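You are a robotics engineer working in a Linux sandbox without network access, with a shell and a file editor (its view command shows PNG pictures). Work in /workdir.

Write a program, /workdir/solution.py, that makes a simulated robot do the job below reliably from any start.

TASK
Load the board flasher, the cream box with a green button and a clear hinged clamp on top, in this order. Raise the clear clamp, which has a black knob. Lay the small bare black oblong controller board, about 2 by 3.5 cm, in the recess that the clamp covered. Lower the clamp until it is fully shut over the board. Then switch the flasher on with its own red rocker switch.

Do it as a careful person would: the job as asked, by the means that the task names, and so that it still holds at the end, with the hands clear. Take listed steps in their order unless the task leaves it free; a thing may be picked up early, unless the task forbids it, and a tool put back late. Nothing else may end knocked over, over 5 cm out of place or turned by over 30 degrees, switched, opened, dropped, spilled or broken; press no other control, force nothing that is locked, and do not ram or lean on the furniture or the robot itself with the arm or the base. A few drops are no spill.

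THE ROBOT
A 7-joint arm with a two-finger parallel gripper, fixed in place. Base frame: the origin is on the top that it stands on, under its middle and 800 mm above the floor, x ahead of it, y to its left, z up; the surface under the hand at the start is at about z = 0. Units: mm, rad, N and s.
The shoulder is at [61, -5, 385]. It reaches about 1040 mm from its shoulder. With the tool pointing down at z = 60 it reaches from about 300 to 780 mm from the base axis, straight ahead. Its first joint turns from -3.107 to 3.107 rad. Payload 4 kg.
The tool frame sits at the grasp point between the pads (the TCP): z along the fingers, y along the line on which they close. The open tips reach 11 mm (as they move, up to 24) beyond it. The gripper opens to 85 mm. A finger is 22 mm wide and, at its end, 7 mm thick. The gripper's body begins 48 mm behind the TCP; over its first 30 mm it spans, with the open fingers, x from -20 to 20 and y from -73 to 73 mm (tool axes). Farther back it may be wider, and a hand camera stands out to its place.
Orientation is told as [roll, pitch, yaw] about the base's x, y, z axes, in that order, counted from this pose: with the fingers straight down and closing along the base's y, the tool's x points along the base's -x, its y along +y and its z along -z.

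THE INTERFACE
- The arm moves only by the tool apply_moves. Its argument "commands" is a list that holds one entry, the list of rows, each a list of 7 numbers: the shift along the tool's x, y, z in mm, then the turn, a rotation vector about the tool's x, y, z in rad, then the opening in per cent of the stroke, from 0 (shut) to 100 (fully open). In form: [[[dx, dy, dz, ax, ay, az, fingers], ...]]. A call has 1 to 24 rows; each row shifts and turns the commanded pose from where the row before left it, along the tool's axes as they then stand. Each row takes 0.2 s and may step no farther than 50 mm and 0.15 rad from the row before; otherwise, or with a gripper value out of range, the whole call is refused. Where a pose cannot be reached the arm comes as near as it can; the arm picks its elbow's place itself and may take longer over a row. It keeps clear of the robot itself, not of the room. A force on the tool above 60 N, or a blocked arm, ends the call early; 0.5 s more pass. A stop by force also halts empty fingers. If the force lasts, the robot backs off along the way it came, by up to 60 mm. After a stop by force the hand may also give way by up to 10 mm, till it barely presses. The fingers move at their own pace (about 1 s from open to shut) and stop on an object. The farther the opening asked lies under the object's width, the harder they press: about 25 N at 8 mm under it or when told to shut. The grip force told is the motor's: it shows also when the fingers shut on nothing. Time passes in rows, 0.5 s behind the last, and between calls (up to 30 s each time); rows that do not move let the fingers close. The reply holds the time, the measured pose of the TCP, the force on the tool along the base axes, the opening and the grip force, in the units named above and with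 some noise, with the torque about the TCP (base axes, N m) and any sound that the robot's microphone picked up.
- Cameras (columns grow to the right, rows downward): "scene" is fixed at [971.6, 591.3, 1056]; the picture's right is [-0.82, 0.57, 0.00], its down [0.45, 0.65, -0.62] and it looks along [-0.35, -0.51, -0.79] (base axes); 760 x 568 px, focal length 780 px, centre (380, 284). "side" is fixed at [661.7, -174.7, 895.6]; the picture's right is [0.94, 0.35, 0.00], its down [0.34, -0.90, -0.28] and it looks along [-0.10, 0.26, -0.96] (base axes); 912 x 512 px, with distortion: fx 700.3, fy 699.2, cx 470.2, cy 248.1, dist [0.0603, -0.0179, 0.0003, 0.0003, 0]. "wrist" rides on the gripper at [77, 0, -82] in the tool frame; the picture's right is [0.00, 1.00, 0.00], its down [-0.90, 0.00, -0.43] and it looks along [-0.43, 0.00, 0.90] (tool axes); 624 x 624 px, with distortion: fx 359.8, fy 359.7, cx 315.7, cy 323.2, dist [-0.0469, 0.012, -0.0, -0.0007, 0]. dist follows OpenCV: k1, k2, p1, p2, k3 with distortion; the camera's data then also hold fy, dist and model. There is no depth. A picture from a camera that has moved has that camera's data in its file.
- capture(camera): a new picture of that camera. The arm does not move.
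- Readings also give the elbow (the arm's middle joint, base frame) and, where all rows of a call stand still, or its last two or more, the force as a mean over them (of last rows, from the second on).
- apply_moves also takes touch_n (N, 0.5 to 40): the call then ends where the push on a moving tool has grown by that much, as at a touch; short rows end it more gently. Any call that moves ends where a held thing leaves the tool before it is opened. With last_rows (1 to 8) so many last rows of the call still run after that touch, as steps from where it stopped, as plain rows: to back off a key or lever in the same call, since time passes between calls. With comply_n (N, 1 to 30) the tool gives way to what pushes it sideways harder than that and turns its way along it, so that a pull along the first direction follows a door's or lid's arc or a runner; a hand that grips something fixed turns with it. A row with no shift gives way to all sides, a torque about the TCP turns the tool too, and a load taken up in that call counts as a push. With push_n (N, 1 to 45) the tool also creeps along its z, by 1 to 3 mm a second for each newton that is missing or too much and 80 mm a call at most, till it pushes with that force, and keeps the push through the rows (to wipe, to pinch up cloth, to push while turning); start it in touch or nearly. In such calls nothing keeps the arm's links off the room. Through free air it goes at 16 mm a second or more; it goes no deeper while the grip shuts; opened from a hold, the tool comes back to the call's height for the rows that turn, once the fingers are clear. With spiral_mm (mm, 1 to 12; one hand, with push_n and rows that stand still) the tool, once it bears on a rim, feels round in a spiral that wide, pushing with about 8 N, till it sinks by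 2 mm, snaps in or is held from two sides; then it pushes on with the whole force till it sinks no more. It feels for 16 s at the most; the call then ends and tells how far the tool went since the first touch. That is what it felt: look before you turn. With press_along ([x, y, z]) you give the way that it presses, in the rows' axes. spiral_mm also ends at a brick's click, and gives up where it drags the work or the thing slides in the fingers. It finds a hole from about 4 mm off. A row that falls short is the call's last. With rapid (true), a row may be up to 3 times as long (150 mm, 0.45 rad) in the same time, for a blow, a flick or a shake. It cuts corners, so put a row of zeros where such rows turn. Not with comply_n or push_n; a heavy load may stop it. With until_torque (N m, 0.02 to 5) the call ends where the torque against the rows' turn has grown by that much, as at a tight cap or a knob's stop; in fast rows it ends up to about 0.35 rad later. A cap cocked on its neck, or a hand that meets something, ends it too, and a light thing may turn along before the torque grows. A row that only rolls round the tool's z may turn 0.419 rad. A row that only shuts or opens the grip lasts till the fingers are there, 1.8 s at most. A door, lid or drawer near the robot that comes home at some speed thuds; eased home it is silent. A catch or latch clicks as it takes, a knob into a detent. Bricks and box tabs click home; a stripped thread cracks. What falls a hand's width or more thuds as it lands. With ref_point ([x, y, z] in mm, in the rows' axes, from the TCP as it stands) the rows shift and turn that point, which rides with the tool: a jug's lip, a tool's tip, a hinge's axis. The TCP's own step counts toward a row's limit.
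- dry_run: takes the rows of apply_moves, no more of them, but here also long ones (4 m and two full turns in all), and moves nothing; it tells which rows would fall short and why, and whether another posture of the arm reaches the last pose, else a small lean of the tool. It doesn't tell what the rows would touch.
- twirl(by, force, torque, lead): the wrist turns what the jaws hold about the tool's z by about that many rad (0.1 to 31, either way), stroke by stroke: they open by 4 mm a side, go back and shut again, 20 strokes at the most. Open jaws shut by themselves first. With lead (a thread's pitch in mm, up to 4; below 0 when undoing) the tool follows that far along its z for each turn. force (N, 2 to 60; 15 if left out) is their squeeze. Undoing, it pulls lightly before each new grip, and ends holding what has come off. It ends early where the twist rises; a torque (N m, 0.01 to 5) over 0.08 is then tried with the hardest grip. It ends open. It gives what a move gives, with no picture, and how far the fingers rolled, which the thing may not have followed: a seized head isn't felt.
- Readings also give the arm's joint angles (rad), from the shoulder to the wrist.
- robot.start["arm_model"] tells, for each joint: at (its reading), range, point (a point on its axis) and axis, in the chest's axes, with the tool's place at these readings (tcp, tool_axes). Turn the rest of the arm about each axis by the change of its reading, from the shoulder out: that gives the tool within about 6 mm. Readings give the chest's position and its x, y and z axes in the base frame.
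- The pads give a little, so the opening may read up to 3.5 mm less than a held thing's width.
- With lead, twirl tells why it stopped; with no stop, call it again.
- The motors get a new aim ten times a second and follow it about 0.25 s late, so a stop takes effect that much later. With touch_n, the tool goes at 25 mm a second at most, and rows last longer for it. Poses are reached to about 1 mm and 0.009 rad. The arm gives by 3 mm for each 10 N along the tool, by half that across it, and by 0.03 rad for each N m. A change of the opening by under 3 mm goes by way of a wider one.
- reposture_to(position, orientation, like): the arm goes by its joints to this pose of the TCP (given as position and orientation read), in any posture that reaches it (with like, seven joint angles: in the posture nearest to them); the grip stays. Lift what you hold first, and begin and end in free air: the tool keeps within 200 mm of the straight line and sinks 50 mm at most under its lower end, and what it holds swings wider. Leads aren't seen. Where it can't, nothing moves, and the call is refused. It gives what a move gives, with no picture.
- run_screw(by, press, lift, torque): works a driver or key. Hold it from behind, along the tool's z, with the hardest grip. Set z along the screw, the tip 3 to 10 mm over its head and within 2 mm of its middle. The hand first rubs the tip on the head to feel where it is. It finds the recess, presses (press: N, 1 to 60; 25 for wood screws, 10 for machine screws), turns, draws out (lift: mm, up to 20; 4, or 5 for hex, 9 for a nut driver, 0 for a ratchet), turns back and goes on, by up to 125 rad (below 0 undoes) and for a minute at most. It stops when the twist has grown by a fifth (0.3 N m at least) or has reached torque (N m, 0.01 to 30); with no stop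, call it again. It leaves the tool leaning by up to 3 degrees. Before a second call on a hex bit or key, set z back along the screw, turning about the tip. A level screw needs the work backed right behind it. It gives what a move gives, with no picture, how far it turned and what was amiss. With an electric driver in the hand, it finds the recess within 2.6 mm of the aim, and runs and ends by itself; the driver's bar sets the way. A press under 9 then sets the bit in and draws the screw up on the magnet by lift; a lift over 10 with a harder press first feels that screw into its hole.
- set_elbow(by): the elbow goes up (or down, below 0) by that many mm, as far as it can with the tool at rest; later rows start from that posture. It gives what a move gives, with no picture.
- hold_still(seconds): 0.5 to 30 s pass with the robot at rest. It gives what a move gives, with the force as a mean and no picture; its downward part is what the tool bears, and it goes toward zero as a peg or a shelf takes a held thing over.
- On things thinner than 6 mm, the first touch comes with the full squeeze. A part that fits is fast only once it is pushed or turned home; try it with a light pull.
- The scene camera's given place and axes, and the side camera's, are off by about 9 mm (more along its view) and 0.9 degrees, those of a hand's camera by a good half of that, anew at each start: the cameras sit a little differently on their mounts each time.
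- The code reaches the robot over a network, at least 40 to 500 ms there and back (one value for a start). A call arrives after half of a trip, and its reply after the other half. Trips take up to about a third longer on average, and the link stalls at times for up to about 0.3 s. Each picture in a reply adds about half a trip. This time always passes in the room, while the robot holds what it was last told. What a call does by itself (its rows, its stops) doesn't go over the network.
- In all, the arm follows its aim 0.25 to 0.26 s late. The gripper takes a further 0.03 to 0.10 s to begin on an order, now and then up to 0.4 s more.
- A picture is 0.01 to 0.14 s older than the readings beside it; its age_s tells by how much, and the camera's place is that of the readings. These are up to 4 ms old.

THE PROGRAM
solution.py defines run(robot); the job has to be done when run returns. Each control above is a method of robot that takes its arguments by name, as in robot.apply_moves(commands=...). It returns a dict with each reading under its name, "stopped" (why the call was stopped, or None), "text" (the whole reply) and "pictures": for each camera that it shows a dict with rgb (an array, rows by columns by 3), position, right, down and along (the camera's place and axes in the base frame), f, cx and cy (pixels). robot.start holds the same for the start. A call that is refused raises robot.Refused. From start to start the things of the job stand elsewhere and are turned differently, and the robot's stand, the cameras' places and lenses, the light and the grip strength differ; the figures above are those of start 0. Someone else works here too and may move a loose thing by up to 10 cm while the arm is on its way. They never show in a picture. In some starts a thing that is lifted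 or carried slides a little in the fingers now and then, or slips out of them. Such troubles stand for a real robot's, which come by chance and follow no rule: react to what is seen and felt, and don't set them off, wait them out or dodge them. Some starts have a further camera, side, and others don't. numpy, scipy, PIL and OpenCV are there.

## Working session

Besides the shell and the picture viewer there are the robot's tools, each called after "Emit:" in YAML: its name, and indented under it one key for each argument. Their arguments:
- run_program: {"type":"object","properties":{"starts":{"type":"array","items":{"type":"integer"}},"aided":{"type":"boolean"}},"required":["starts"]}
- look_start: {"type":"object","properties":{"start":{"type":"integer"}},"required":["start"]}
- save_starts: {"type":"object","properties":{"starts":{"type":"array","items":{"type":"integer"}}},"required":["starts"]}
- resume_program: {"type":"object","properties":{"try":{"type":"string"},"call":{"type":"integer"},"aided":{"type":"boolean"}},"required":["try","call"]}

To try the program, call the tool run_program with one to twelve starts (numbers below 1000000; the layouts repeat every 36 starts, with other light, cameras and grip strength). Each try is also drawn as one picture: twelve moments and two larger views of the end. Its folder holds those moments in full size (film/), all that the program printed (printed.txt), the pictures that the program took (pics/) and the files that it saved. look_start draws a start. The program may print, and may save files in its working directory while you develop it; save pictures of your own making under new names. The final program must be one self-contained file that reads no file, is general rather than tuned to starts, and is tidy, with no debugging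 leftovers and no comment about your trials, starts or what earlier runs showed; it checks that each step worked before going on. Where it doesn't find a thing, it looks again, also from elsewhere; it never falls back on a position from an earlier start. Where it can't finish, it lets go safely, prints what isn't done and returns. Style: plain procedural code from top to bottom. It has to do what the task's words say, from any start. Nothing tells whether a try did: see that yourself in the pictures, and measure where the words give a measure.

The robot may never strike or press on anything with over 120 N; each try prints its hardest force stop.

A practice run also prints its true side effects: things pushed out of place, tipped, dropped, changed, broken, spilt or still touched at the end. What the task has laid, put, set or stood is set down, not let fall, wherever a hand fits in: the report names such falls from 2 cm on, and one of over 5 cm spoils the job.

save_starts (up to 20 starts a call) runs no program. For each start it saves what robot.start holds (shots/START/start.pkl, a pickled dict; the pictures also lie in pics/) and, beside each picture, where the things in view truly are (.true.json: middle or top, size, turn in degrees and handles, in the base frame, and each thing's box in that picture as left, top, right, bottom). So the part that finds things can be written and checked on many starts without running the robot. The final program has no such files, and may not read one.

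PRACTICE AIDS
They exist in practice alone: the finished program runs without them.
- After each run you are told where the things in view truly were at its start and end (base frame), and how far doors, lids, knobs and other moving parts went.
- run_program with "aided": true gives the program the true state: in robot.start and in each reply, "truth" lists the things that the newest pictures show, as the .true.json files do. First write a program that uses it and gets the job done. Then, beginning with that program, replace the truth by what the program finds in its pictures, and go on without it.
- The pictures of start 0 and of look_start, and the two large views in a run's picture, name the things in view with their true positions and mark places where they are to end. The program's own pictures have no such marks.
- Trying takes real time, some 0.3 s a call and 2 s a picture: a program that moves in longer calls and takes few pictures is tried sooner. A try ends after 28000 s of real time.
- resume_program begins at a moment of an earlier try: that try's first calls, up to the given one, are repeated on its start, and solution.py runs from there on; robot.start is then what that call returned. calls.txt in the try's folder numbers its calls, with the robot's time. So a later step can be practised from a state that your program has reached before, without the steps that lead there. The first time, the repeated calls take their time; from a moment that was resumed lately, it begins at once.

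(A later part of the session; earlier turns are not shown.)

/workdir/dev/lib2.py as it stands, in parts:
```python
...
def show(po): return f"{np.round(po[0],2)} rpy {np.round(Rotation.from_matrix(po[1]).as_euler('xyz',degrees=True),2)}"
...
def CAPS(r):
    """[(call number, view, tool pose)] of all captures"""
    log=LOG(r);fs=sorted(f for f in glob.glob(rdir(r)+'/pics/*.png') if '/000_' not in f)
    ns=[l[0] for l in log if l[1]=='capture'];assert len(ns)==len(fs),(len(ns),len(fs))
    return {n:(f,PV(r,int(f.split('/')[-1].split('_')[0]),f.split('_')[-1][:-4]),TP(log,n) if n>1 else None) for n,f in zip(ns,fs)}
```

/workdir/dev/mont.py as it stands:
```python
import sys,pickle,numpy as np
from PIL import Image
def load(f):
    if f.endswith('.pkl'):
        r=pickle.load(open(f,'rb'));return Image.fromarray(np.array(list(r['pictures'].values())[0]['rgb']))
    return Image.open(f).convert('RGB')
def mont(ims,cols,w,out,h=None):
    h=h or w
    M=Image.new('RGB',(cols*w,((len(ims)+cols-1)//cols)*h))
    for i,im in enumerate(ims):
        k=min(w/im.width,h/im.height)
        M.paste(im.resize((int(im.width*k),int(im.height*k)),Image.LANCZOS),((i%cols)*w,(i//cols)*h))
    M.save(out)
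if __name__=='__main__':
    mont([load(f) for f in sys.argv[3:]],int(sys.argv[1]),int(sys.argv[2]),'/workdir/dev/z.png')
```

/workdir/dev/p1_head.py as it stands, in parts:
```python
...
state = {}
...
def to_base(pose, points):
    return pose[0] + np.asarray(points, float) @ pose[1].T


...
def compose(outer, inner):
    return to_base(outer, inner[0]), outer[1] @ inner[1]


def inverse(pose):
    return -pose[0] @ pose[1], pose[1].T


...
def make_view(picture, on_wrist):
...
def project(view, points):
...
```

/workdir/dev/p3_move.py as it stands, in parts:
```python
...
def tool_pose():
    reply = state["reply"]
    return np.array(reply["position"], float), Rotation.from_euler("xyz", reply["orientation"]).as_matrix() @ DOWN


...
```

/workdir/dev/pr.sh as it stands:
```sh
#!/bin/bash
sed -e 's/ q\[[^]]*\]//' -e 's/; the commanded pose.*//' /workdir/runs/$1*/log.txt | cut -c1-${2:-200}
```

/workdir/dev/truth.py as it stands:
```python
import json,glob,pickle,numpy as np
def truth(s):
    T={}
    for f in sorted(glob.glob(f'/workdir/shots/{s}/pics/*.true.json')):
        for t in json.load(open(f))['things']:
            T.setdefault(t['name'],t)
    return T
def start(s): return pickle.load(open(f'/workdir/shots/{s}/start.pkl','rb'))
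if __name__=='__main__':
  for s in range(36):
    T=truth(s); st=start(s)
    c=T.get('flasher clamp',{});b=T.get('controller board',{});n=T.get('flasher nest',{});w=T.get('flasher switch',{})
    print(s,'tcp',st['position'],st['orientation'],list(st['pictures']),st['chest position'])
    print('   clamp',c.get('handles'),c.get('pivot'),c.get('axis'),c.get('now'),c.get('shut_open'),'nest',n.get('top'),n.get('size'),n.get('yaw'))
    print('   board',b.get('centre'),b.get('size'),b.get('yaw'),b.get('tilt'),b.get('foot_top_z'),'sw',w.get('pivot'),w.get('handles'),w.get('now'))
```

Emit:
run_program:
  starts: [0]
  aided: true

```text
start 0: the program ran to its end; ended at 186 s after 96 calls; force stops 0; side effects: none; picture: runs/008_start0/film.png
truly, at the start (base frame, mm): flasher clamp middle [822.0, 40.0, 57.0], turned to -0.0 degrees (shut 0.0, open 105.0); controller board middle [524.0, 29.0, 9.0], turned 39.0 degrees; flasher nest top [821.0, 40.0, 45.0], turned -43.0 degrees; flasher switch middle [753.0, 4.0, 25.0], turned to -12.0 degrees (shut -12.0, open 12.0); test key a middle [562.0, -242.0, 44.0], slid to -0.0 (shut 0.0, open 4.0); test key s middle [581.0, -261.0, 44.0], slid to -0.0 (shut 0.0, open 4.0); cross screwdriver middle [537.0, -184.0, 15.0], turned 43.0 degrees; test key d middle [601.0, -281.0, 44.0], slid to -0.0 (shut 0.0, open 4.0); key tester switch middle [539.0, -256.0, 21.0], turned to -12.0 degrees (shut -12.0, open 12.0); key tester middle [610.0, -252.0, 20.0], turned -45.0 degrees; test key f middle [621.0, -301.0, 44.0], slid to -0.0 (shut 0.0, open 4.0); block battery middle [662.0, -250.0, 31.0], turned -45.0 degrees; wrapped base plate middle [416.0, -76.0, 9.0], turned -45.0 degrees; cable middle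 [556.0, -25.0, 6.0], turned to 0.0 degrees (shut -55.0, open 55.0); white ribbon cable middle [538.0, -7.0, 6.0], turned -45.0 degrees; cable middle [521.0, 10.0, 6.0], turned to -0.0 degrees (shut -55.0, open 55.0)
truly, at the end (base frame, mm): flasher clamp middle [820.0, 41.0, 58.0], turned to 1.5 degrees (shut 0.0, open 105.0); controller board middle [818.0, 39.0, 49.0], turned -41.0 degrees; flasher nest top [819.0, 40.0, 45.0], turned -41.0 degrees; flasher switch middle [752.0, 2.0, 25.0], turned to 12.0 degrees (shut -12.0, open 12.0); flash button middle [847.0, -11.0, 47.0], slid to -0.0 (shut 0.0, open 3.0); board flasher middle [831.0, 23.0, 31.0], turned -41.0 degrees; trackball middle [820.0, -198.0, 21.0], turned -45.0 degrees; label printer lid middle [1018.0, -127.0, 82.0], turned to -0.0 degrees (shut 0.0, open 105.0); cable middle [641.0, 57.0, 6.0], turned to 0.0 degrees (shut -55.0, open 55.0); board flasher cord middle [946.0, 139.0, 9.0]; ball rest ring middle [820.0, -198.0, 4.0], turned -45.0 degrees; bag of audio jacks middle [682.0, 139.0, 8.0], turned -45.0 degrees; label printer middle [988.0, -157.0, 39.0], turned -45.0 degrees; board flasher plug middle [1037.0, 147.0, 88.0], turned -45.0 degrees; print button middle [984.0, -203.0, 80.0], slid to -0.0 (shut 0.0, open 3.0); white ribbon cable middle [624.0, 75.0, 6.0], turned -45.0 degrees
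truly, parts that move: flasher clamp turns from 0 (shut) to 105 (open) degrees: -0 at the start, -0 to 96 on the way, 1.5 at the end; flasher switch turns from -12 (shut) to 12 (open) degrees: -12 at the start, -12 to 12 on the way, 12 at the end; test key a slides from 0 (shut) to 4 (open) mm: -0 at the start, -0 to -0 on the way, -0 at the end; test key s slides from 0 (shut) to 4 (open) mm: -0 at the start, -0 to -0 on the way, -0 at the end; test key d slides from 0 (shut) to 4 (open) mm: -0 at the start, -0 to -0 on the way, -0 at the end; key tester switch turns from -12 (shut) to 12 (open) degrees: -12 at the start, -12 to -12 on the way, -12 at the end; test key f slides from 0 (shut) to 4 (open) mm: -0 at the start, -0 to -0 on the way, -0 at the end; cable turns from -55 (shut) to 55 (open) degrees: 0 at the start, 0 to 0 on the way, 0 at the end
the board is not seated
```

```bash
cd /workdir; ./dev/pr.sh 008 220
```

```text
>> raise_clamp
>> find_flasher
   #1 capture ('clamp', -0.0) ('board', 39.0, 0, [524.0, 29.0, 9.0], [7.0, 11.0]) ('nest', [821.0, 40.0, 45.0], -43.0) ('switch', -12.0)
   #2 capture ('clamp', -0.0) ('board', 39.0, 0, [524.0, 29.0, 9.0], [7.0, 11.0]) ('nest', [821.0, 40.0, 45.0], -43.0) ('switch', -12.0)
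 = spot_flasher (0.855 [816.05  65.52  -0.  ] rpy [  0.   0. -42.])
   #3 t6.5 [681.5, -27.1, 232.1] [-0.052, 0.063, 2.557] F[1.4, 0.3, -0.7] w85.2 
   #4 t10.8 [806.8, 68.9, 161.0] [0.143, 0.042, -1.761] F[-0.1, 0.5, -0.2] w85.2 
   #5 capture ('clamp', -0.0) ('board', 39.0, 0, [524.0, 29.0, 9.0], [7.0, 11.0]) ('nest', [821.0, 40.0, 45.0], -43.0) ('switch', -12.0)
   #6 t14.9 [786.9, 51.4, 238.9] [-0.002, 0.44, -3.063] F[-0.01, -0.11, -0.1] w85.2 
   #7 capture ('clamp', -0.0) ('board', 39.0, 0, [524.0, 29.0, 9.0], [7.0, 11.0]) ('nest', [821.0, 40.0, 45.0], -43.0) ('switch', -12.0)
   #8 t17.5 [752.3, 49.3, 143.2] [0.0, 0.75, -3.061] F[0.4, 0.4, -0.5] w85.2 
   #9 capture ('clamp', -0.0) ('board', 39.0, 0, [524.0, 29.0, 9.0], [7.0, 11.0]) ('nest', [821.0, 40.0, 45.0], -43.0) ('switch', -12.0)
   #10 t20.2 [786.8, 50.9, 127.4] [-0.002, 0.442, -3.063] F[-0.1, 0.4, 0.4] w85.2 
   #11 capture ('clamp', -0.0) ('board', 39.0, 0, [524.0, 29.0, 9.0], [7.0, 11.0]) ('nest', [821.0, 40.0, 45.0], -43.0) ('switch', -12.0)
   #12 t24.5 [808.9, 36.5, 161.3] [-0.145, 0.035, 1.917] F[-0.5, 0.0, -0.3] w85.2 
   #13 capture ('clamp', -0.0) ('board', 39.0, 0, [524.0, 29.0, 9.0], [7.0, 11.0]) ('nest', [821.0, 40.0, 45.0], -43.0) ('switch', -12.0)
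 = calibrate_mount True
 = fit_flasher ([810.14  66.73   4.77] rpy [  0.    0.  -43.5] 0.092)
 = spot_flasher (0.883 [818.9   40.09   0.  ] rpy [  0.   0. -42.])
 = fit_flasher ([819.99  38.96  -0.01] rpy [  0.    0.  -43.1] 0.998)
 = fit_flasher ([820.08  38.99   0.01] rpy [  0.    0.  -43.2] 0.831)
 = clamp_angle (-0.009 1.142)
>> swing_clamp
   #14 t31.6 [803.4, 20.7, 118.8] [-0.077, -0.007, 0.813] F[0.1, -1.0, -0.5] w29.6 
   #15 capture ('clamp', -0.0) ('board', 39.0, 0, [524.0, 29.0, 9.0], [7.0, 11.0]) ('nest', [821.0, 40.0, 45.0], -43.0) ('switch', -12.0)
 = fit_flasher ([819.93  38.92  -0.  ] rpy [  0.    0.  -42.6] 0.854)
 = fit_flasher ([820.52  39.21  -0.26] rpy [  0.   0. -43.] 0.682)
   #16 t33.5 [803.6, 20.2, 99.8] [-0.077, -0.018, 0.824] F[-0.7, 0.6, 0.2] w29.6 
   #17 t34.9 [804.4, 21.5, 89.3] [-0.077, -0.018, 0.824] F[-0.2, -0.2, -0.5] w29.6 
   #18 t36.7 [803.0, 22.7, 89.4] [-0.075, -0.016, 0.824] F[-2.04, 0.63, 0.54] w13.9 
   #19 t42.0 [862.8, 85.1, 144.8] [-0.079, -0.305, 0.84] F[-4.3, -2.1, 1.8] w13.9 
   #20 t44.0 [862.7, 84.9, 144.8] [-0.079, -0.304, 0.836] F[-0.07, -0.15, 0.02] w28.2 
   #21 t45.3 [864.7, 86.2, 177.4] [-0.084, -0.318, 0.848] F[-0.6, 0.0, 0.0] w27.4 
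>> find_flasher
   #22 t51.1 [827.2, 70.3, 199.3] [-0.014, 0.192, -2.899] F[-0.3, 0.2, -0.2] w85.1 
   #23 t54.0 [813.5, 63.0, 206.8] [0.141, 0.054, -1.895] F[-0.54, -0.11, -0.04] w85.1 
   #24 capture ('clamp', 95.3) ('board', 39.0, 0, [524.0, 29.0, 9.0], [7.0, 11.0]) ('nest', [822.0, 40.0, 45.0], -44.0) ('switch', -12.0)
   #25 t58.0 [790.6, 25.7, 236.8] [0.0, 0.443, -3.098] F[0.02, 0.21, -0.12] w85.1 
   #26 capture ('clamp', 95.3) ('board', 39.0, 0, [524.0, 29.0, 9.0], [7.0, 11.0]) ('nest', [822.0, 40.0, 45.0], -44.0) ('switch', -12.0)
   #27 t61.9 [816.9, -8.5, 207.9] [-0.141, 0.049, 1.979] F[0.02, 0.39, 0.46] w85.1 
   #28 capture ('clamp', 95.3) ('board', 39.0, 0, [524.0, 29.0, 9.0], [7.0, 11.0]) ('nest', [822.0, 40.0, 45.0], -44.0) ('switch', -12.0)
 = fit_flasher ([820.92  39.03   0.03] rpy [  0.    0.  -43.6] 0.976)
 = fit_flasher ([820.99  39.04  -0.04] rpy [  0.    0.  -43.7] 0.998)
 = clamp_angle (1.658 0.843)
>> lay_board
>> pick_board
 = grip_pitch -0.200
>> find_board
   #29 capture ('clamp', 95.3) ('board', 39.0, 0, [524.0, 29.0, 9.0], [7.0, 11.0]) ('nest', [822.0, 40.0, 45.0], -44.0) ('switch', -12.0)
   #30 capture ('clamp', 95.3) ('board', 39.0, 0, [524.0, 29.0, 9.0], [7.0, 11.0]) ('nest', [822.0, 40.0, 45.0], -44.0) ('switch', -12.0)
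 = spot_boards ((0.850 [520.39  49.85   7.  ] rpy [ 0.   0.  37.5]) (0.713 [582.79  54.65   7.  ] rpy [  0.   0. -75.]) (0.690 [538.39   4.25   7.  ] rpy [  0.    0.  127.5]))
   #31 t72.4 [531.4, 49.5, 191.7] [-0.002, 0.204, -3.028] F[-0.55, 0.07, -0.09] w85.1 
   #32 capture ('clamp', 95.3) ('board', 39.0, 0, [524.0, 29.0, 9.0], [7.0, 11.0]) ('nest', [822.0, 40.0, 45.0], -44.0) ('switch', -12.0)
 = spot_boards ((0.935 [522.58  27.94   7.  ] rpy [ 0.   0.  37.5]))
 = fit_board ([522.9   28.3    8.35] rpy [ 3.3 -1.  38.6] 0.918)
   #33 t80.5 [522.0, 28.5, 70.0] [0.0, -0.204, 2.239] F[-0.5, -0.7, -0.1] w26.6 
   #34 capture ('clamp', 95.3) ('board', 39.0, 0, [524.0, 29.0, 9.0], [7.0, 11.0]) ('nest', [822.0, 40.0, 45.0], -44.0) ('switch', -12.0)
 = spot_boards ((0.893 [523.3   28.7    8.35] rpy [ 0.   0.  37.5]))
 = fit_board ([522.81  29.56   7.23] rpy [ 0.9  1.3 39.5] 0.906)
   #35 t83.3 [520.6, 29.8, 37.4] [0.0, -0.197, 2.257] F[-0.5, 0.3, -0.1] w26.6 
   #36 t85.2 [521.8, 30.8, 31.7] [0.002, -0.196, 2.256] F[-0.4, 0.0, 1.5] w26.6 stopped in row 6: the force on the tool changed by as much as was asked
   #37 t87.0 [521.1, 31.4, 32.5] [0.0, -0.196, 2.256] F[-0.04, -0.18, 1.58] w17.6 
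   #38 t88.3 [521.3, 32.4, 55.9] [0.002, -0.203, 2.257] F[0.5, 0.1, -0.4] w17.6 
   #39 capture ('clamp', 95.3) ('board', 36.0, 0, [523.0, 31.0, 32.0], [30.0, 35.0]) ('nest', [822.0, 40.0, 45.0], -44.0) ('switch', -12.0)
 = fit_board ([521.84  30.25  32.  ] rpy [ 0.6  0.8 36.8] 0.770)
 = board_in_hand [ 6.78  0.9  23.  ] rpy [169.   -0.2 -87.3]
   #40 t93.3 [823.4, 42.1, 108.0] [0.007, -0.193, 0.855] F[0.1, -0.4, 0.4] w17.6 
   #41 capture ('clamp', 95.3) ('board', -44.0, 0, [822.0, 40.0, 85.0], [82.0, 87.0]) ('nest', [822.0, 40.0, 45.0], -44.0) ('switch', -12.0)
 = fit_flasher ([821.41  39.29  -0.22] rpy [  0.    0.  -43.5] 0.823)
 = fit_flasher ([821.48  39.38  -0.2 ] rpy [  0.    0.  -43.5] 0.823)
 = fit_flasher ([821.53  39.47   0.01] rpy [  0.    0.  -43.7] 0.896)
 = fit_board ([821.43  39.81  83.74] rpy [  0.5   0.8 -43.6] 0.818)
 = board_in_hand [ 7.62 -0.17 23.23] rpy [169.4   0.1 -87.3]
   #42 t95.6 [821.9, 43.7, 80.4] [0.005, -0.196, 0.855] F[0.5, -0.1, -0.4] w17.6 
   #43 capture ('clamp', 95.3) ('board', -44.0, 0, [821.0, 42.0, 57.0], [55.0, 59.0]) ('nest', [822.0, 40.0, 45.0], -44.0) ('switch', -12.0)
 = fit_board ([820.4  41.8  55.8] rpy [  0.6   0.8 -43.5] 0.797)
 = board_in_hand [ 7.16 -0.24 23.66] rpy [169.4  -0.  -87.4]
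   #44 t97.5 [821.8, 43.3, 75.3] [0.005, -0.196, 0.855] F[0.3, 0.0, 0.1] w17.6 
   #45 t98.6 [822.3, 41.2, 76.1] [0.007, -0.196, 0.855] F[0.1, 0.6, 0.3] w17.6 
   #46 t99.8 [823.1, 42.0, 76.5] [-0.003, -0.187, 0.848] F[0.5, -1.3, 1.4] w17.6 
   #47 t100.9 [823.0, 42.0, 76.1] [-0.003, -0.187, 0.848] F[0.3, 0.1, -0.5] w17.6 
   #48 t102.1 [824.2, 41.6, 76.1] [0.005, -0.187, 0.857] F[0.4, 0.9, 0.3] w17.6 
   #49 t103.2 [822.9, 40.9, 76.2] [-0.004, -0.196, 0.857] F[0.2, -0.3, -0.2] w17.6 
   #50 t104.5 [823.4, 41.0, 74.4] [0.003, -0.189, 0.85] F[-0.1, 0.2, 0.6] w17.6 
   #51 t105.6 [824.3, 41.6, 75.5] [0.003, -0.189, 0.85] F[-0.1, 0.2, 0.7] w17.6 
   #52 t106.8 [822.8, 41.6, 75.7] [0.002, -0.189, 0.85] F[0.0, -0.6, -0.2] w17.6 
   #53 t107.9 [822.8, 41.5, 75.4] [0.003, -0.189, 0.85] F[-0.3, 0.6, -0.3] w17.6 
 = line_up None
 = lined up [-0.21 -0.24 50.81] rpy [ 0.2  0.7 -0.1]
   #54 t109.4 [822.8, 41.5, 75.4] [0.003, -0.189, 0.85] F[-0.09, -0.27, 0.01] w25.2 
   #55 t110.8 [823.7, 42.2, 115.9] [0.0, -0.192, 0.852] F[-1.0, 0.6, 0.2] w25.2 
   #56 capture ('clamp', 95.3) ('board', -44.0, 5, [821.0, 39.0, 49.0], [45.0, 53.0]) ('nest', [822.0, 40.0, 45.0], -44.0) ('switch', -12.0)
   #57 t112.6 [779.8, 82.3, 116.6] [0.0, -0.192, 0.852] F[-0.3, 1.0, 0.0] w25.2 
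   #58 capture ('clamp', 95.3) ('board', -44.0, 5, [821.0, 39.0, 49.0], [45.0, 53.0]) ('nest', [822.0, 40.0, 45.0], -44.0) ('switch', -12.0)
   #59 t114.6 [823.8, 40.4, 118.0] [0.0, -0.192, 0.852] F[0.3, 0.4, 0.3] w25.2 
 = fit_flasher ([821.84  39.79  -0.62] rpy [  0.    0.  -43.6] 0.724)
 = spot_boards ((0.852 [820.84  39.59  46.28] rpy [  0.   0. -45.]))
 = fit_board ([821.24  39.72  46.01] rpy [ -3.9   0.7 -43.3] 0.895)
 = fit_board ([820.36  38.71  48.32] rpy [ -5.    0.5 -43.2] 0.878)
 = board_on_flasher [-0.32 -1.81 48.93] rpy [-5.   0.5  0.4]
 = is_seated False
!! lay_board the board is not seated
>> lower_clamp
>> swing_clamp
   #60 t118.0 [864.1, 86.3, 174.4] [-0.079, -0.314, 0.839] F[0.5, 0.2, -0.1] w30.0 
   #61 capture ('clamp', 95.3) ('board', -44.0, 5, [821.0, 39.0, 49.0], [45.0, 53.0]) ('nest', [822.0, 40.0, 45.0], -44.0) ('switch', -12.0)
 = fit_flasher ([821.25  38.87   0.09] rpy [  0.    0.  -43.5] 0.823)
 = fit_flasher ([821.47  39.01   0.05] rpy [  0.    0.  -43.7] 0.781)
   #62 t119.7 [862.3, 85.7, 156.6] [-0.079, -0.316, 0.831] F[0.4, -0.1, -0.4] w30.0 
   #63 t121.0 [862.0, 85.7, 145.4] [-0.079, -0.316, 0.831] F[-0.1, 0.2, -0.3] w30.0 
   #64 t122.8 [862.5, 85.2, 145.8] [-0.081, -0.316, 0.831] F[0.6, -0.65, 0.55] w13.9 
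   #65 t127.8 [802.9, 23.5, 90.9] [-0.077, -0.016, 0.806] F[0.8, 0.7, 3.9] w13.9 
   #66 t129.3 [802.1, 24.2, 88.9] [-0.077, -0.016, 0.806] F[0.05, 0.15, 0.35] w27.5 
   #67 t130.6 [802.8, 23.5, 123.1] [-0.077, -0.017, 0.806] F[0.3, -0.1, 0.5] w27.5 
>> find_flasher
   #68 t136.2 [809.5, 52.5, 197.7] [0.033, 0.14, -2.929] F[-0.5, 0.6, -0.7] w85.2 
   #69 t139.1 [812.5, 64.3, 208.2] [0.136, 0.057, -1.892] F[0.08, -0.01, -0.13] w85.2 
   #70 capture ('clamp', 1.5) ('board', -41.0, 5, [818.0, 39.0, 49.0], [45.0, 53.0]) ('nest', [819.0, 40.0, 45.0], -41.0) ('switch', -12.0)
   #71 t143.1 [792.1, 26.9, 238.6] [-0.007, 0.442, -3.096] F[0.23, 0.38, 0.01] w85.2 
   #72 capture ('clamp', 1.5) ('board', -41.0, 5, [818.0, 39.0, 49.0], [45.0, 53.0]) ('nest', [819.0, 40.0, 45.0], -41.0) ('switch', -12.0)
   #73 t147.0 [815.8, -7.8, 208.0] [-0.14, 0.05, 1.986] F[-0.12, -0.05, -0.15] w85.2 
   #74 capture ('clamp', 1.5) ('board', -41.0, 5, [818.0, 39.0, 49.0], [45.0, 53.0]) ('nest', [819.0, 40.0, 45.0], -41.0) ('switch', -12.0)
 = fit_flasher ([817.81  39.2    0.1 ] rpy [  0.    0.  -41.1] 0.988)
 = fit_flasher ([817.85  39.23   0.07] rpy [  0.    0.  -41.1] 0.696)
 = clamp_angle (0.017 1.083)
>> switch_on
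   #75 t152.5 [735.1, -18.9, 110.6] [0.005, -0.101, 0.855] F[-0.5, -0.2, -0.1] w0.0 
   #76 capture ('clamp', 1.5) ('board', -41.0, 5, [818.0, 39.0, 49.0], [45.0, 53.0]) ('nest', [819.0, 40.0, 45.0], -41.0) ('switch', -12.0)
 = fit_flasher ([817.46  39.18  -0.29] rpy [  0.    0.  -39.8] 0.635)
 = fit_flasher ([819.01  40.11  -0.82] rpy [  0.    0.  -40.7] 0.359)
   #77 t154.6 [738.6, -18.6, 63.2] [0.006, -0.101, 0.857] F[-0.1, 0.2, 0.1] w0.0 
   #78 t155.9 [739.0, -18.2, 51.6] [0.004, -0.101, 0.857] F[0.8, 0.1, 0.3] w0.0 
   #79 t157.4 [741.3, -14.7, 51.9] [0.006, -0.101, 0.857] F[-0.1, -0.3, 0.6] w0.0 
   #80 t158.5 [741.5, -14.5, 52.0] [0.005, -0.1, 0.855] F[-1.4, -1.1, 1.0] w0.0 
   #81 t159.4 [742.4, -13.2, 52.5] [0.001, -0.099, 0.855] F[-1.0, -2.6, 0.9] w0.0 
   #82 t160.4 [742.3, -11.8, 52.4] [0.007, -0.099, 0.857] F[-3.4, -1.4, 2.5] w0.0  heard: click
   #83 t161.3 [742.3, -11.7, 52.4] [0.007, -0.098, 0.855] F[-4.5, -0.9, 2.6] w0.0 
   #84 t162.3 [742.3, -11.7, 52.4] [0.005, -0.096, 0.853] F[-3.7, -3.2, 1.3] w0.0 
   #85 t164.0 [737.5, -19.3, 111.5] [0.004, -0.103, 0.858] F[-0.4, 0.0, -0.2] w0.0 
   #86 t166.2 [737.9, -18.8, 111.5] [0.004, -0.103, 0.858] F[0.38, -0.03, 0.11] w59.9 
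   #87 capture ('clamp', 1.5) ('board', -41.0, 5, [818.0, 39.0, 49.0], [45.0, 53.0]) ('nest', [819.0, 40.0, 45.0], -41.0) ('switch', 12.0)
>> find_flasher
   #88 t172.1 [791.7, 44.2, 199.4] [0.009, 0.133, -2.831] F[0.4, 0.1, 0.6] w84.8 
   #89 t174.8 [810.5, 65.7, 207.6] [0.14, 0.059, -1.892] F[0.05, -0.02, 0.32] w84.8 
   #90 capture ('clamp', 1.5) ('board', -41.0, 5, [818.0, 39.0, 49.0], [45.0, 53.0]) ('nest', [819.0, 40.0, 45.0], -41.0) ('switch', 12.0)
   #91 t178.8 [789.3, 27.5, 238.1] [-0.005, 0.44, -3.091] F[-0.01, -0.15, -0.02] w84.8 
   #92 capture ('clamp', 1.5) ('board', -41.0, 5, [818.0, 39.0, 49.0], [45.0, 53.0]) ('nest', [819.0, 40.0, 45.0], -41.0) ('switch', 12.0)
   #93 t182.7 [814.6, -6.8, 206.2] [-0.14, 0.051, 1.986] F[0.1, 0.1, 0.14] w84.8 
   #94 capture ('clamp', 1.5) ('board', -41.0, 5, [818.0, 39.0, 49.0], [45.0, 53.0]) ('nest', [819.0, 40.0, 45.0], -41.0) ('switch', 12.0)
 = fit_flasher ([817.95  39.14   0.2 ] rpy [  0.    0.  -41.2] 0.996)
 = fit_flasher ([817.92  39.11   0.15] rpy [  0.    0.  -41.1] 0.700)
 = clamp_angle (0.017 1.094)
>> let_go
   #95 t184.7 [814.7, -6.6, 206.4] [-0.14, 0.051, 1.988] F[-0.31, 0.05, 0.11] w84.8 
   #96 t185.9 [814.7, -6.6, 206.4] [-0.14, 0.051, 1.988] F[0.31, -0.24, 0.03] w84.8 
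mount [ 0.22 -0.34 -0.85  0.    0.   -0.  ] cpu 21.147031244
```

View /workdir/runs/008_start0/film.png

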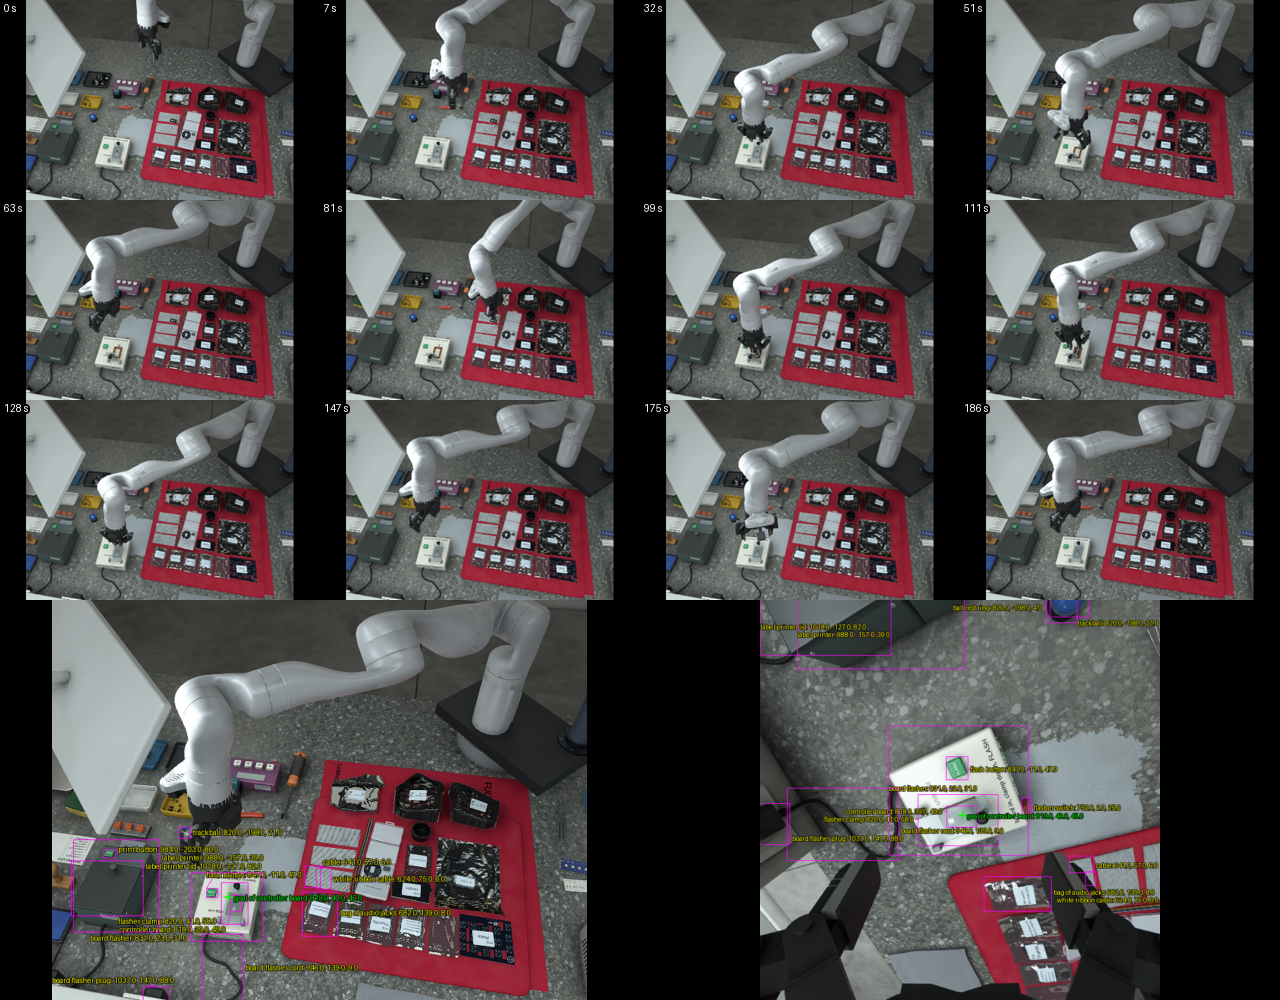

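```bash
cd /workdir/dev; cat >> lib2.py <<'E'
from mont import mont
def crop(v,pt,half=60,k=5,marks=()):
    c=project(v,np.array(pt,float)).round().astype(int)
    im=Image.fromarray(v['rgb']).crop((c[0]-half,c[1]-half,c[0]+half,c[1]+half)).resize((2*half*k,)*2,Image.BICUBIC)
    a=np.array(im)
    for pts,col in marks:
        px=((project(v,pts)-c+half+.5)*k-.5)*16
        cv2.polylines(a,[px.round().astype(np.int32)],True,col,1,cv2.LINE_AA,4)
    return Image.fromarray(a)
def rect(po,x0,x1,y0,y1,z): return to_base(po,[[x0,y0,z],[x1,y0,z],[x1,y1,z],[x0,y1,z]])
def P(p,r): return np.array(p,float),Rotation.from_euler('xyz',r,degrees=True).as_matrix()
E
cat > t10.py <<'E'
exec(open('lib2.py').read())
C=CAPS('008')
for n,(f,v,tp) in C.items():
    if v['on_wrist']: print(n,show(compose(inverse(tp),v['pose'])))
fl=P([821.5,39.4,0],[0,0,-43.7])
ims=[crop(C[n][1],to_base(fl,[0,0,50]),h,600//(2*h),[(rect(fl,-9.5,9.5,-17.1,17.7,48.3),(0,255,0))]) for n,h in ((41,75),(43,75),(56,50),(58,50),(61,50),(72,50))]
mont(ims,3,600,'z.png')
E
python3 t10.py
```

```text
Traceback (most recent call last):
  File "/workdir/dev/t10.py", line 2, in <module>
    C=CAPS('008')
  File "<string>", line 18, in CAPS
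  File "<string>", line 13, in TP
IndexError: list index out of range
```

View /workdir/dev/z.png

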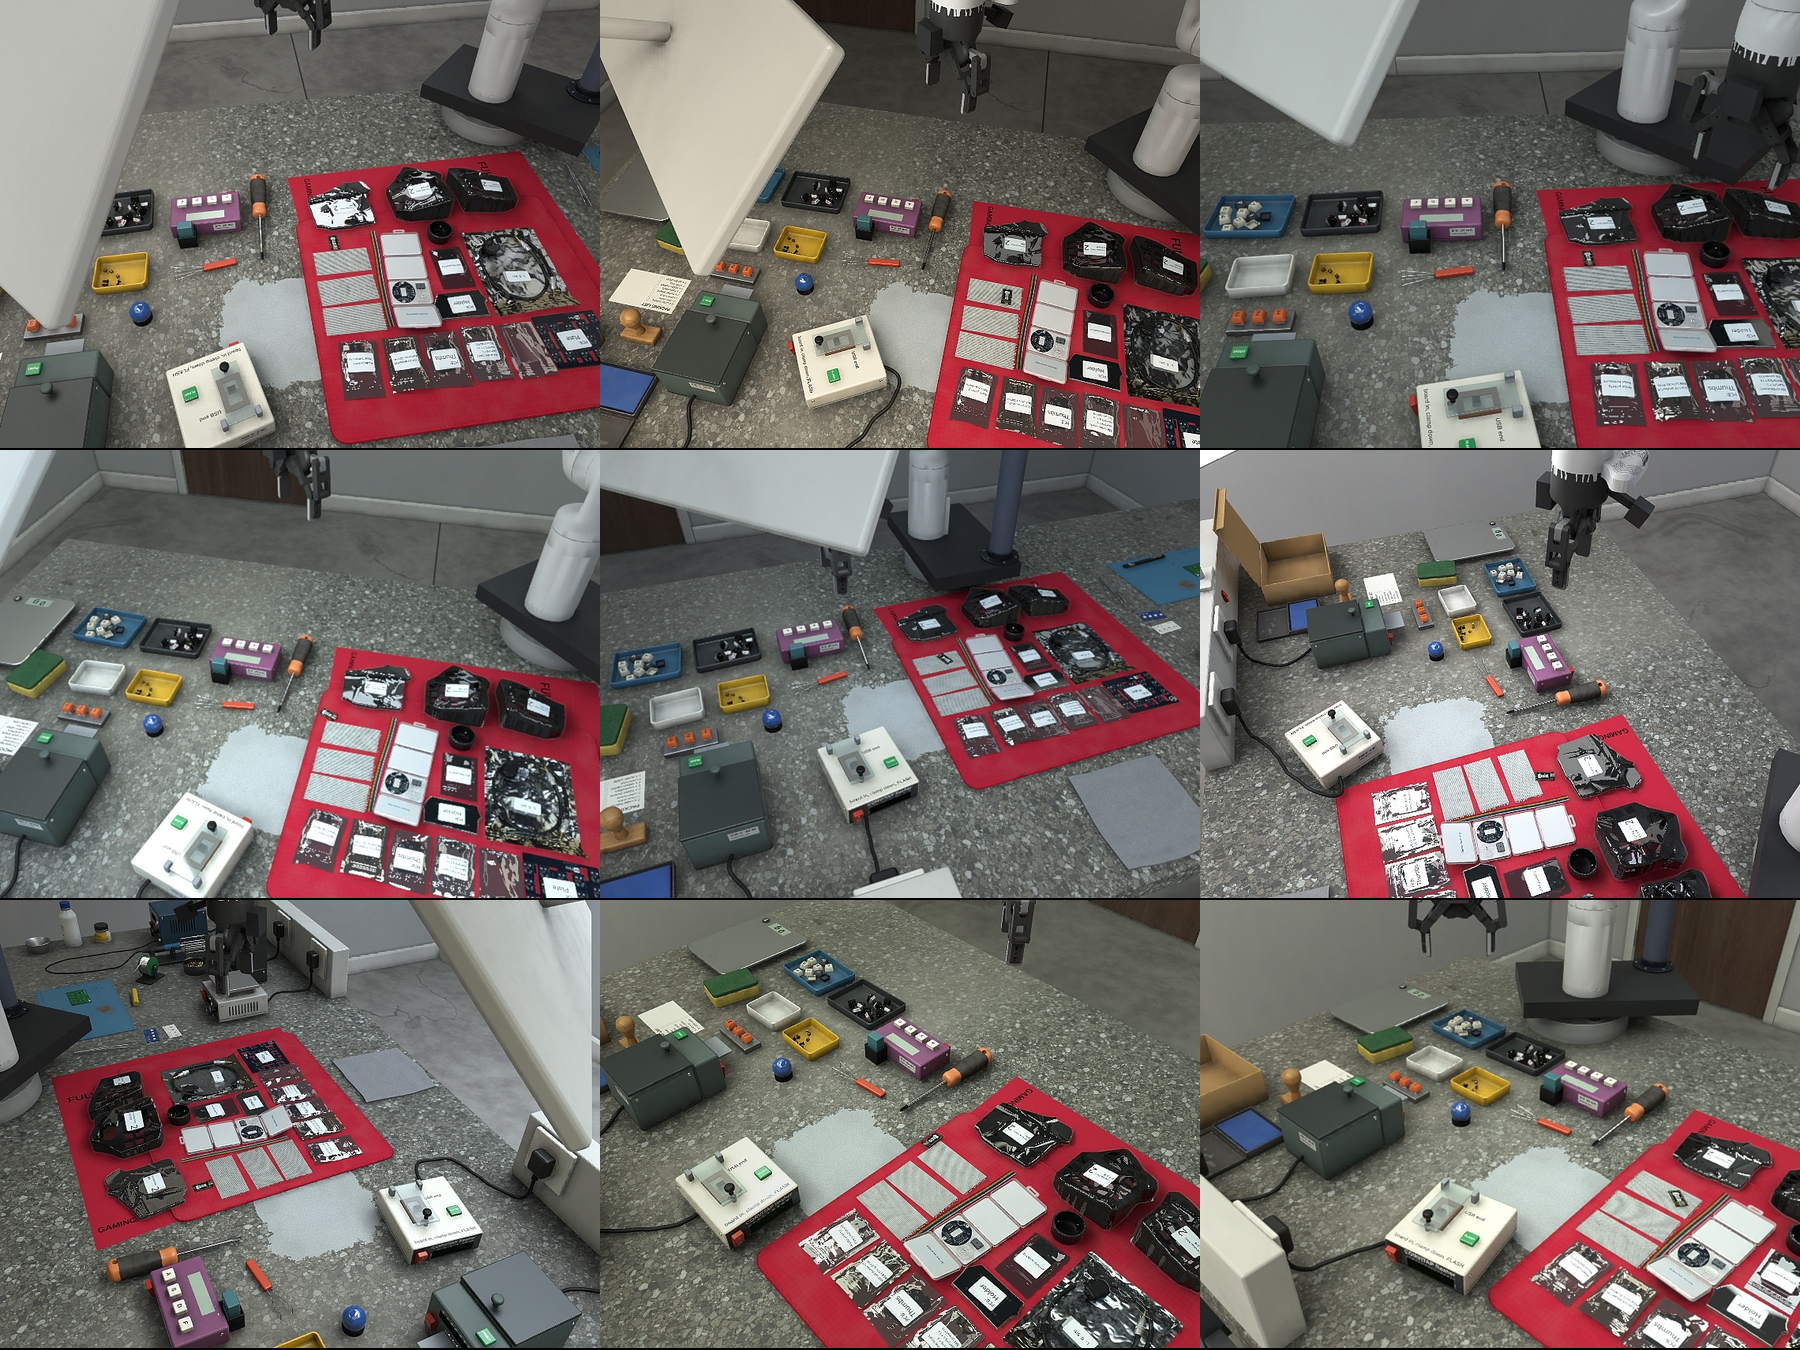

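```bash
cd /workdir/dev; sed -i 's/TP(log,n) if n>1 else None/TP(log,n) if n>2 else None/' lib2.py; python3 t10.py
```

```text
5 [ 76.69  -0.46 -81.45] rpy [-25.61  -0.1   90.01]
7 [ 76.59   0.13 -82.21] rpy [-25.62   0.11  89.89]
9 [ 77.07   0.51 -82.64] rpy [-25.57   0.01  89.94]
11 [ 76.24   0.38 -82.41] rpy [-25.58   0.06  89.96]
13 [ 76.76   0.84 -82.25] rpy [-25.36   0.07  89.95]
15 [ 77.49   0.26 -81.71] rpy [-25.39  -0.03  89.9 ]
24 [ 76.52  -0.49 -81.77] rpy [-25.61  -0.01  90.04]
26 [ 76.5    0.68 -82.14] rpy [-25.51   0.1   89.97]
28 [ 77.03   0.64 -82.03] rpy [-25.44   0.03  89.93]
32 [ 76.16   0.53 -81.36] rpy [-25.55   0.07  89.96]
34 [ 76.5    0.76 -81.9 ] rpy [-25.42   0.13  89.99]
39 [ 76.68   1.14 -81.94] rpy [-25.38   0.09  90.08]
41 [ 78.02   0.21 -82.09] rpy [-25.48  -0.06  89.97]
43 [ 77.41  -0.13 -82.05] rpy [-25.32   0.05  89.93]
56 [ 77.73   0.25 -81.73] rpy [-25.35  -0.02  90.03]
58 [ 77.97   0.27 -81.98] rpy [-25.36  -0.01  90.06]
61 [ 77.84   0.12 -82.22] rpy [-25.44   0.02  89.94]
70 [ 76.25  -0.15 -81.86] rpy [-25.53  -0.04  89.96]
72 [ 76.63   0.28 -82.23] rpy [-25.6    0.12  89.95]
74 [ 77.57   0.77 -81.63] rpy [-25.45   0.13  89.95]
76 [ 76.96   0.16 -82.28] rpy [-25.41  -0.05  89.91]
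87 [ 77.51   0.17 -81.8 ] rpy [-25.37   0.01  89.96]
90 [ 76.22  -0.12 -82.27] rpy [-25.57  -0.09  90.04]
92 [ 76.8    0.45 -81.67] rpy [-25.64   0.08  89.95]
94 [ 77.17   0.61 -81.96] rpy [-25.45   0.09  89.92]
```

View /workdir/dev/z.png

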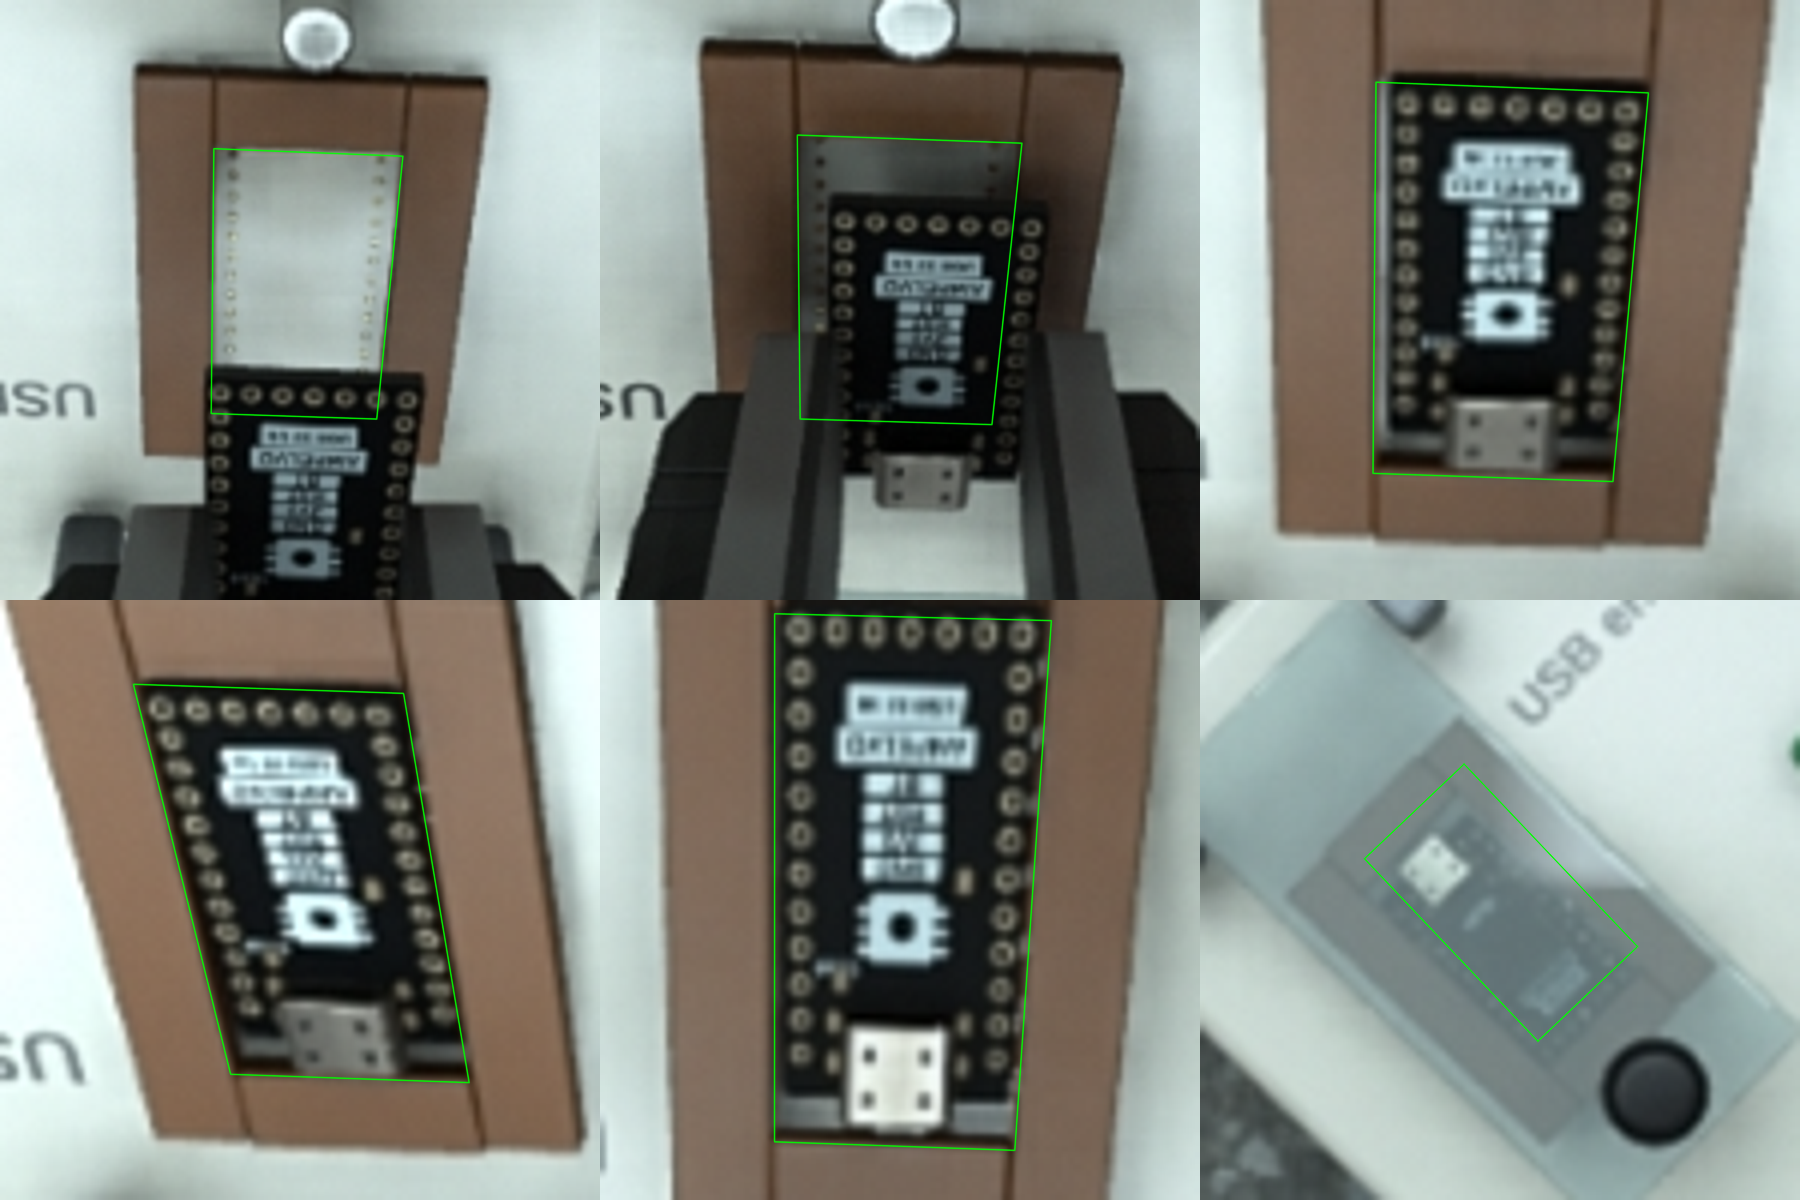

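```bash
cd /workdir/dev; cat > t10.py <<'E'
exec(open('lib2.py').read())
for r in ('008','007','005'):
    C=CAPS(r);A=[];B=[];rows=[]
    for n,(f,v,tp) in C.items():
        if v['on_wrist'] and tp:
            A.append(np.c_[tp[1],np.eye(3)]);B.append(v['pose'][0]-tp[0]);rows.append(n)
    A=np.array(A);B=np.array(B)
    d=B-A[:,:,:3]@[77,0,-82]
    print(r,'mean',d.mean(0),'std',d.std(0))
    if r=='008':
        for n,x in zip(rows,d):print(n,x)
import truth
for s in range(8):
    st=truth.start(s);state['reply']=st;tp=tool_pose();v=make_view(st['pictures']['wrist'],True);print(s,show(compose(inverse(tp),v['pose'])),st['position'],np.array(st['arm_model']['tcp'])+st['chest position'])
E
python3 t10.py
```

```text
008 mean [-0.54 -0.4  -0.13] std [0.25 0.23 0.28]
5 [-0.43 -0.21 -0.62]
7 [-0.44 -0.16  0.01]
9 [-0.34 -0.54  0.52]
11 [-0.83 -0.45  0.04]
13 [-0.9  -0.06  0.12]
15 [-0.5  -0.19 -0.32]
24 [-0.57 -0.3  -0.32]
26 [-0.49 -0.7  -0.09]
28 [-0.57 -0.29 -0.06]
32 [-0.63 -0.6  -0.8 ]
34 [-0.91 -0.07 -0.  ]
39 [-1.09 -0.47  0.01]
41 [-0.82 -0.63 -0.11]
43 [-0.17 -0.39 -0.03]
56 [-0.63 -0.34 -0.4 ]
58 [-0.83 -0.54 -0.2 ]
61 [-0.68 -0.56 -0.06]
70 [-0.36 -0.66 -0.2 ]
72 [-0.42 -0.3   0.05]
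74 [-0.41 -0.83 -0.44]
76 [-0.11  0.11  0.28]
87 [-0.45 -0.26 -0.25]
90 [-0.4 -0.7  0.2]
92 [-0.02 -0.45 -0.39]
94 [-0.48 -0.41 -0.12]
007 mean [ 0.64 -0.84 -0.21] std [0.17 0.17 0.13]
005 mean [-0.98 -0.13 -0.11] std [0.2  0.18 0.26]
0 [ 77.44  -0.34 -81.96] rpy [-25.37  -0.13  90.01] [523.0, -148.1, 301.9] [ 523.  -148.4  302. ]
1 [ 77.8  -0.4 -81.9] rpy [-25.49  -0.02  89.99] [388.7, -274.3, 284.5] [ 388.4 -274.5  284.7]
2 [ 77.64  -0.7  -81.36] rpy [-25.54   0.01  89.87] [543.5, 17.0, 258.4] [543.4  16.6 258.3]
3 [ 77.5   0.7 -81.7] rpy [-25.46  -0.02  89.99] [503.5, -135.9, 348.2] [ 503.2 -136.1  348.1]
4 [ 77.3   0.7 -81.8] rpy [-25.44  -0.06  90.01] [349.6, 283.7, 259.7] [349.7 283.7 259.8]
5 [ 76.5  -0.5 -81.6] rpy [-25.56  -0.04  90.02] [489.1, -236.5, 335.6] [ 489.  -236.8  335.5]
6 [ 77.5   0.1 -81.9] rpy [-25.51   0.03  89.88] [485.0, -51.6, 357.2] [485.1 -51.8 357.6]
7 [ 76.3   0.7 -81.8] rpy [-25.55   0.05  89.93] [323.5, -331.7, 280.5] [ 323.4 -331.9  280.5]
```

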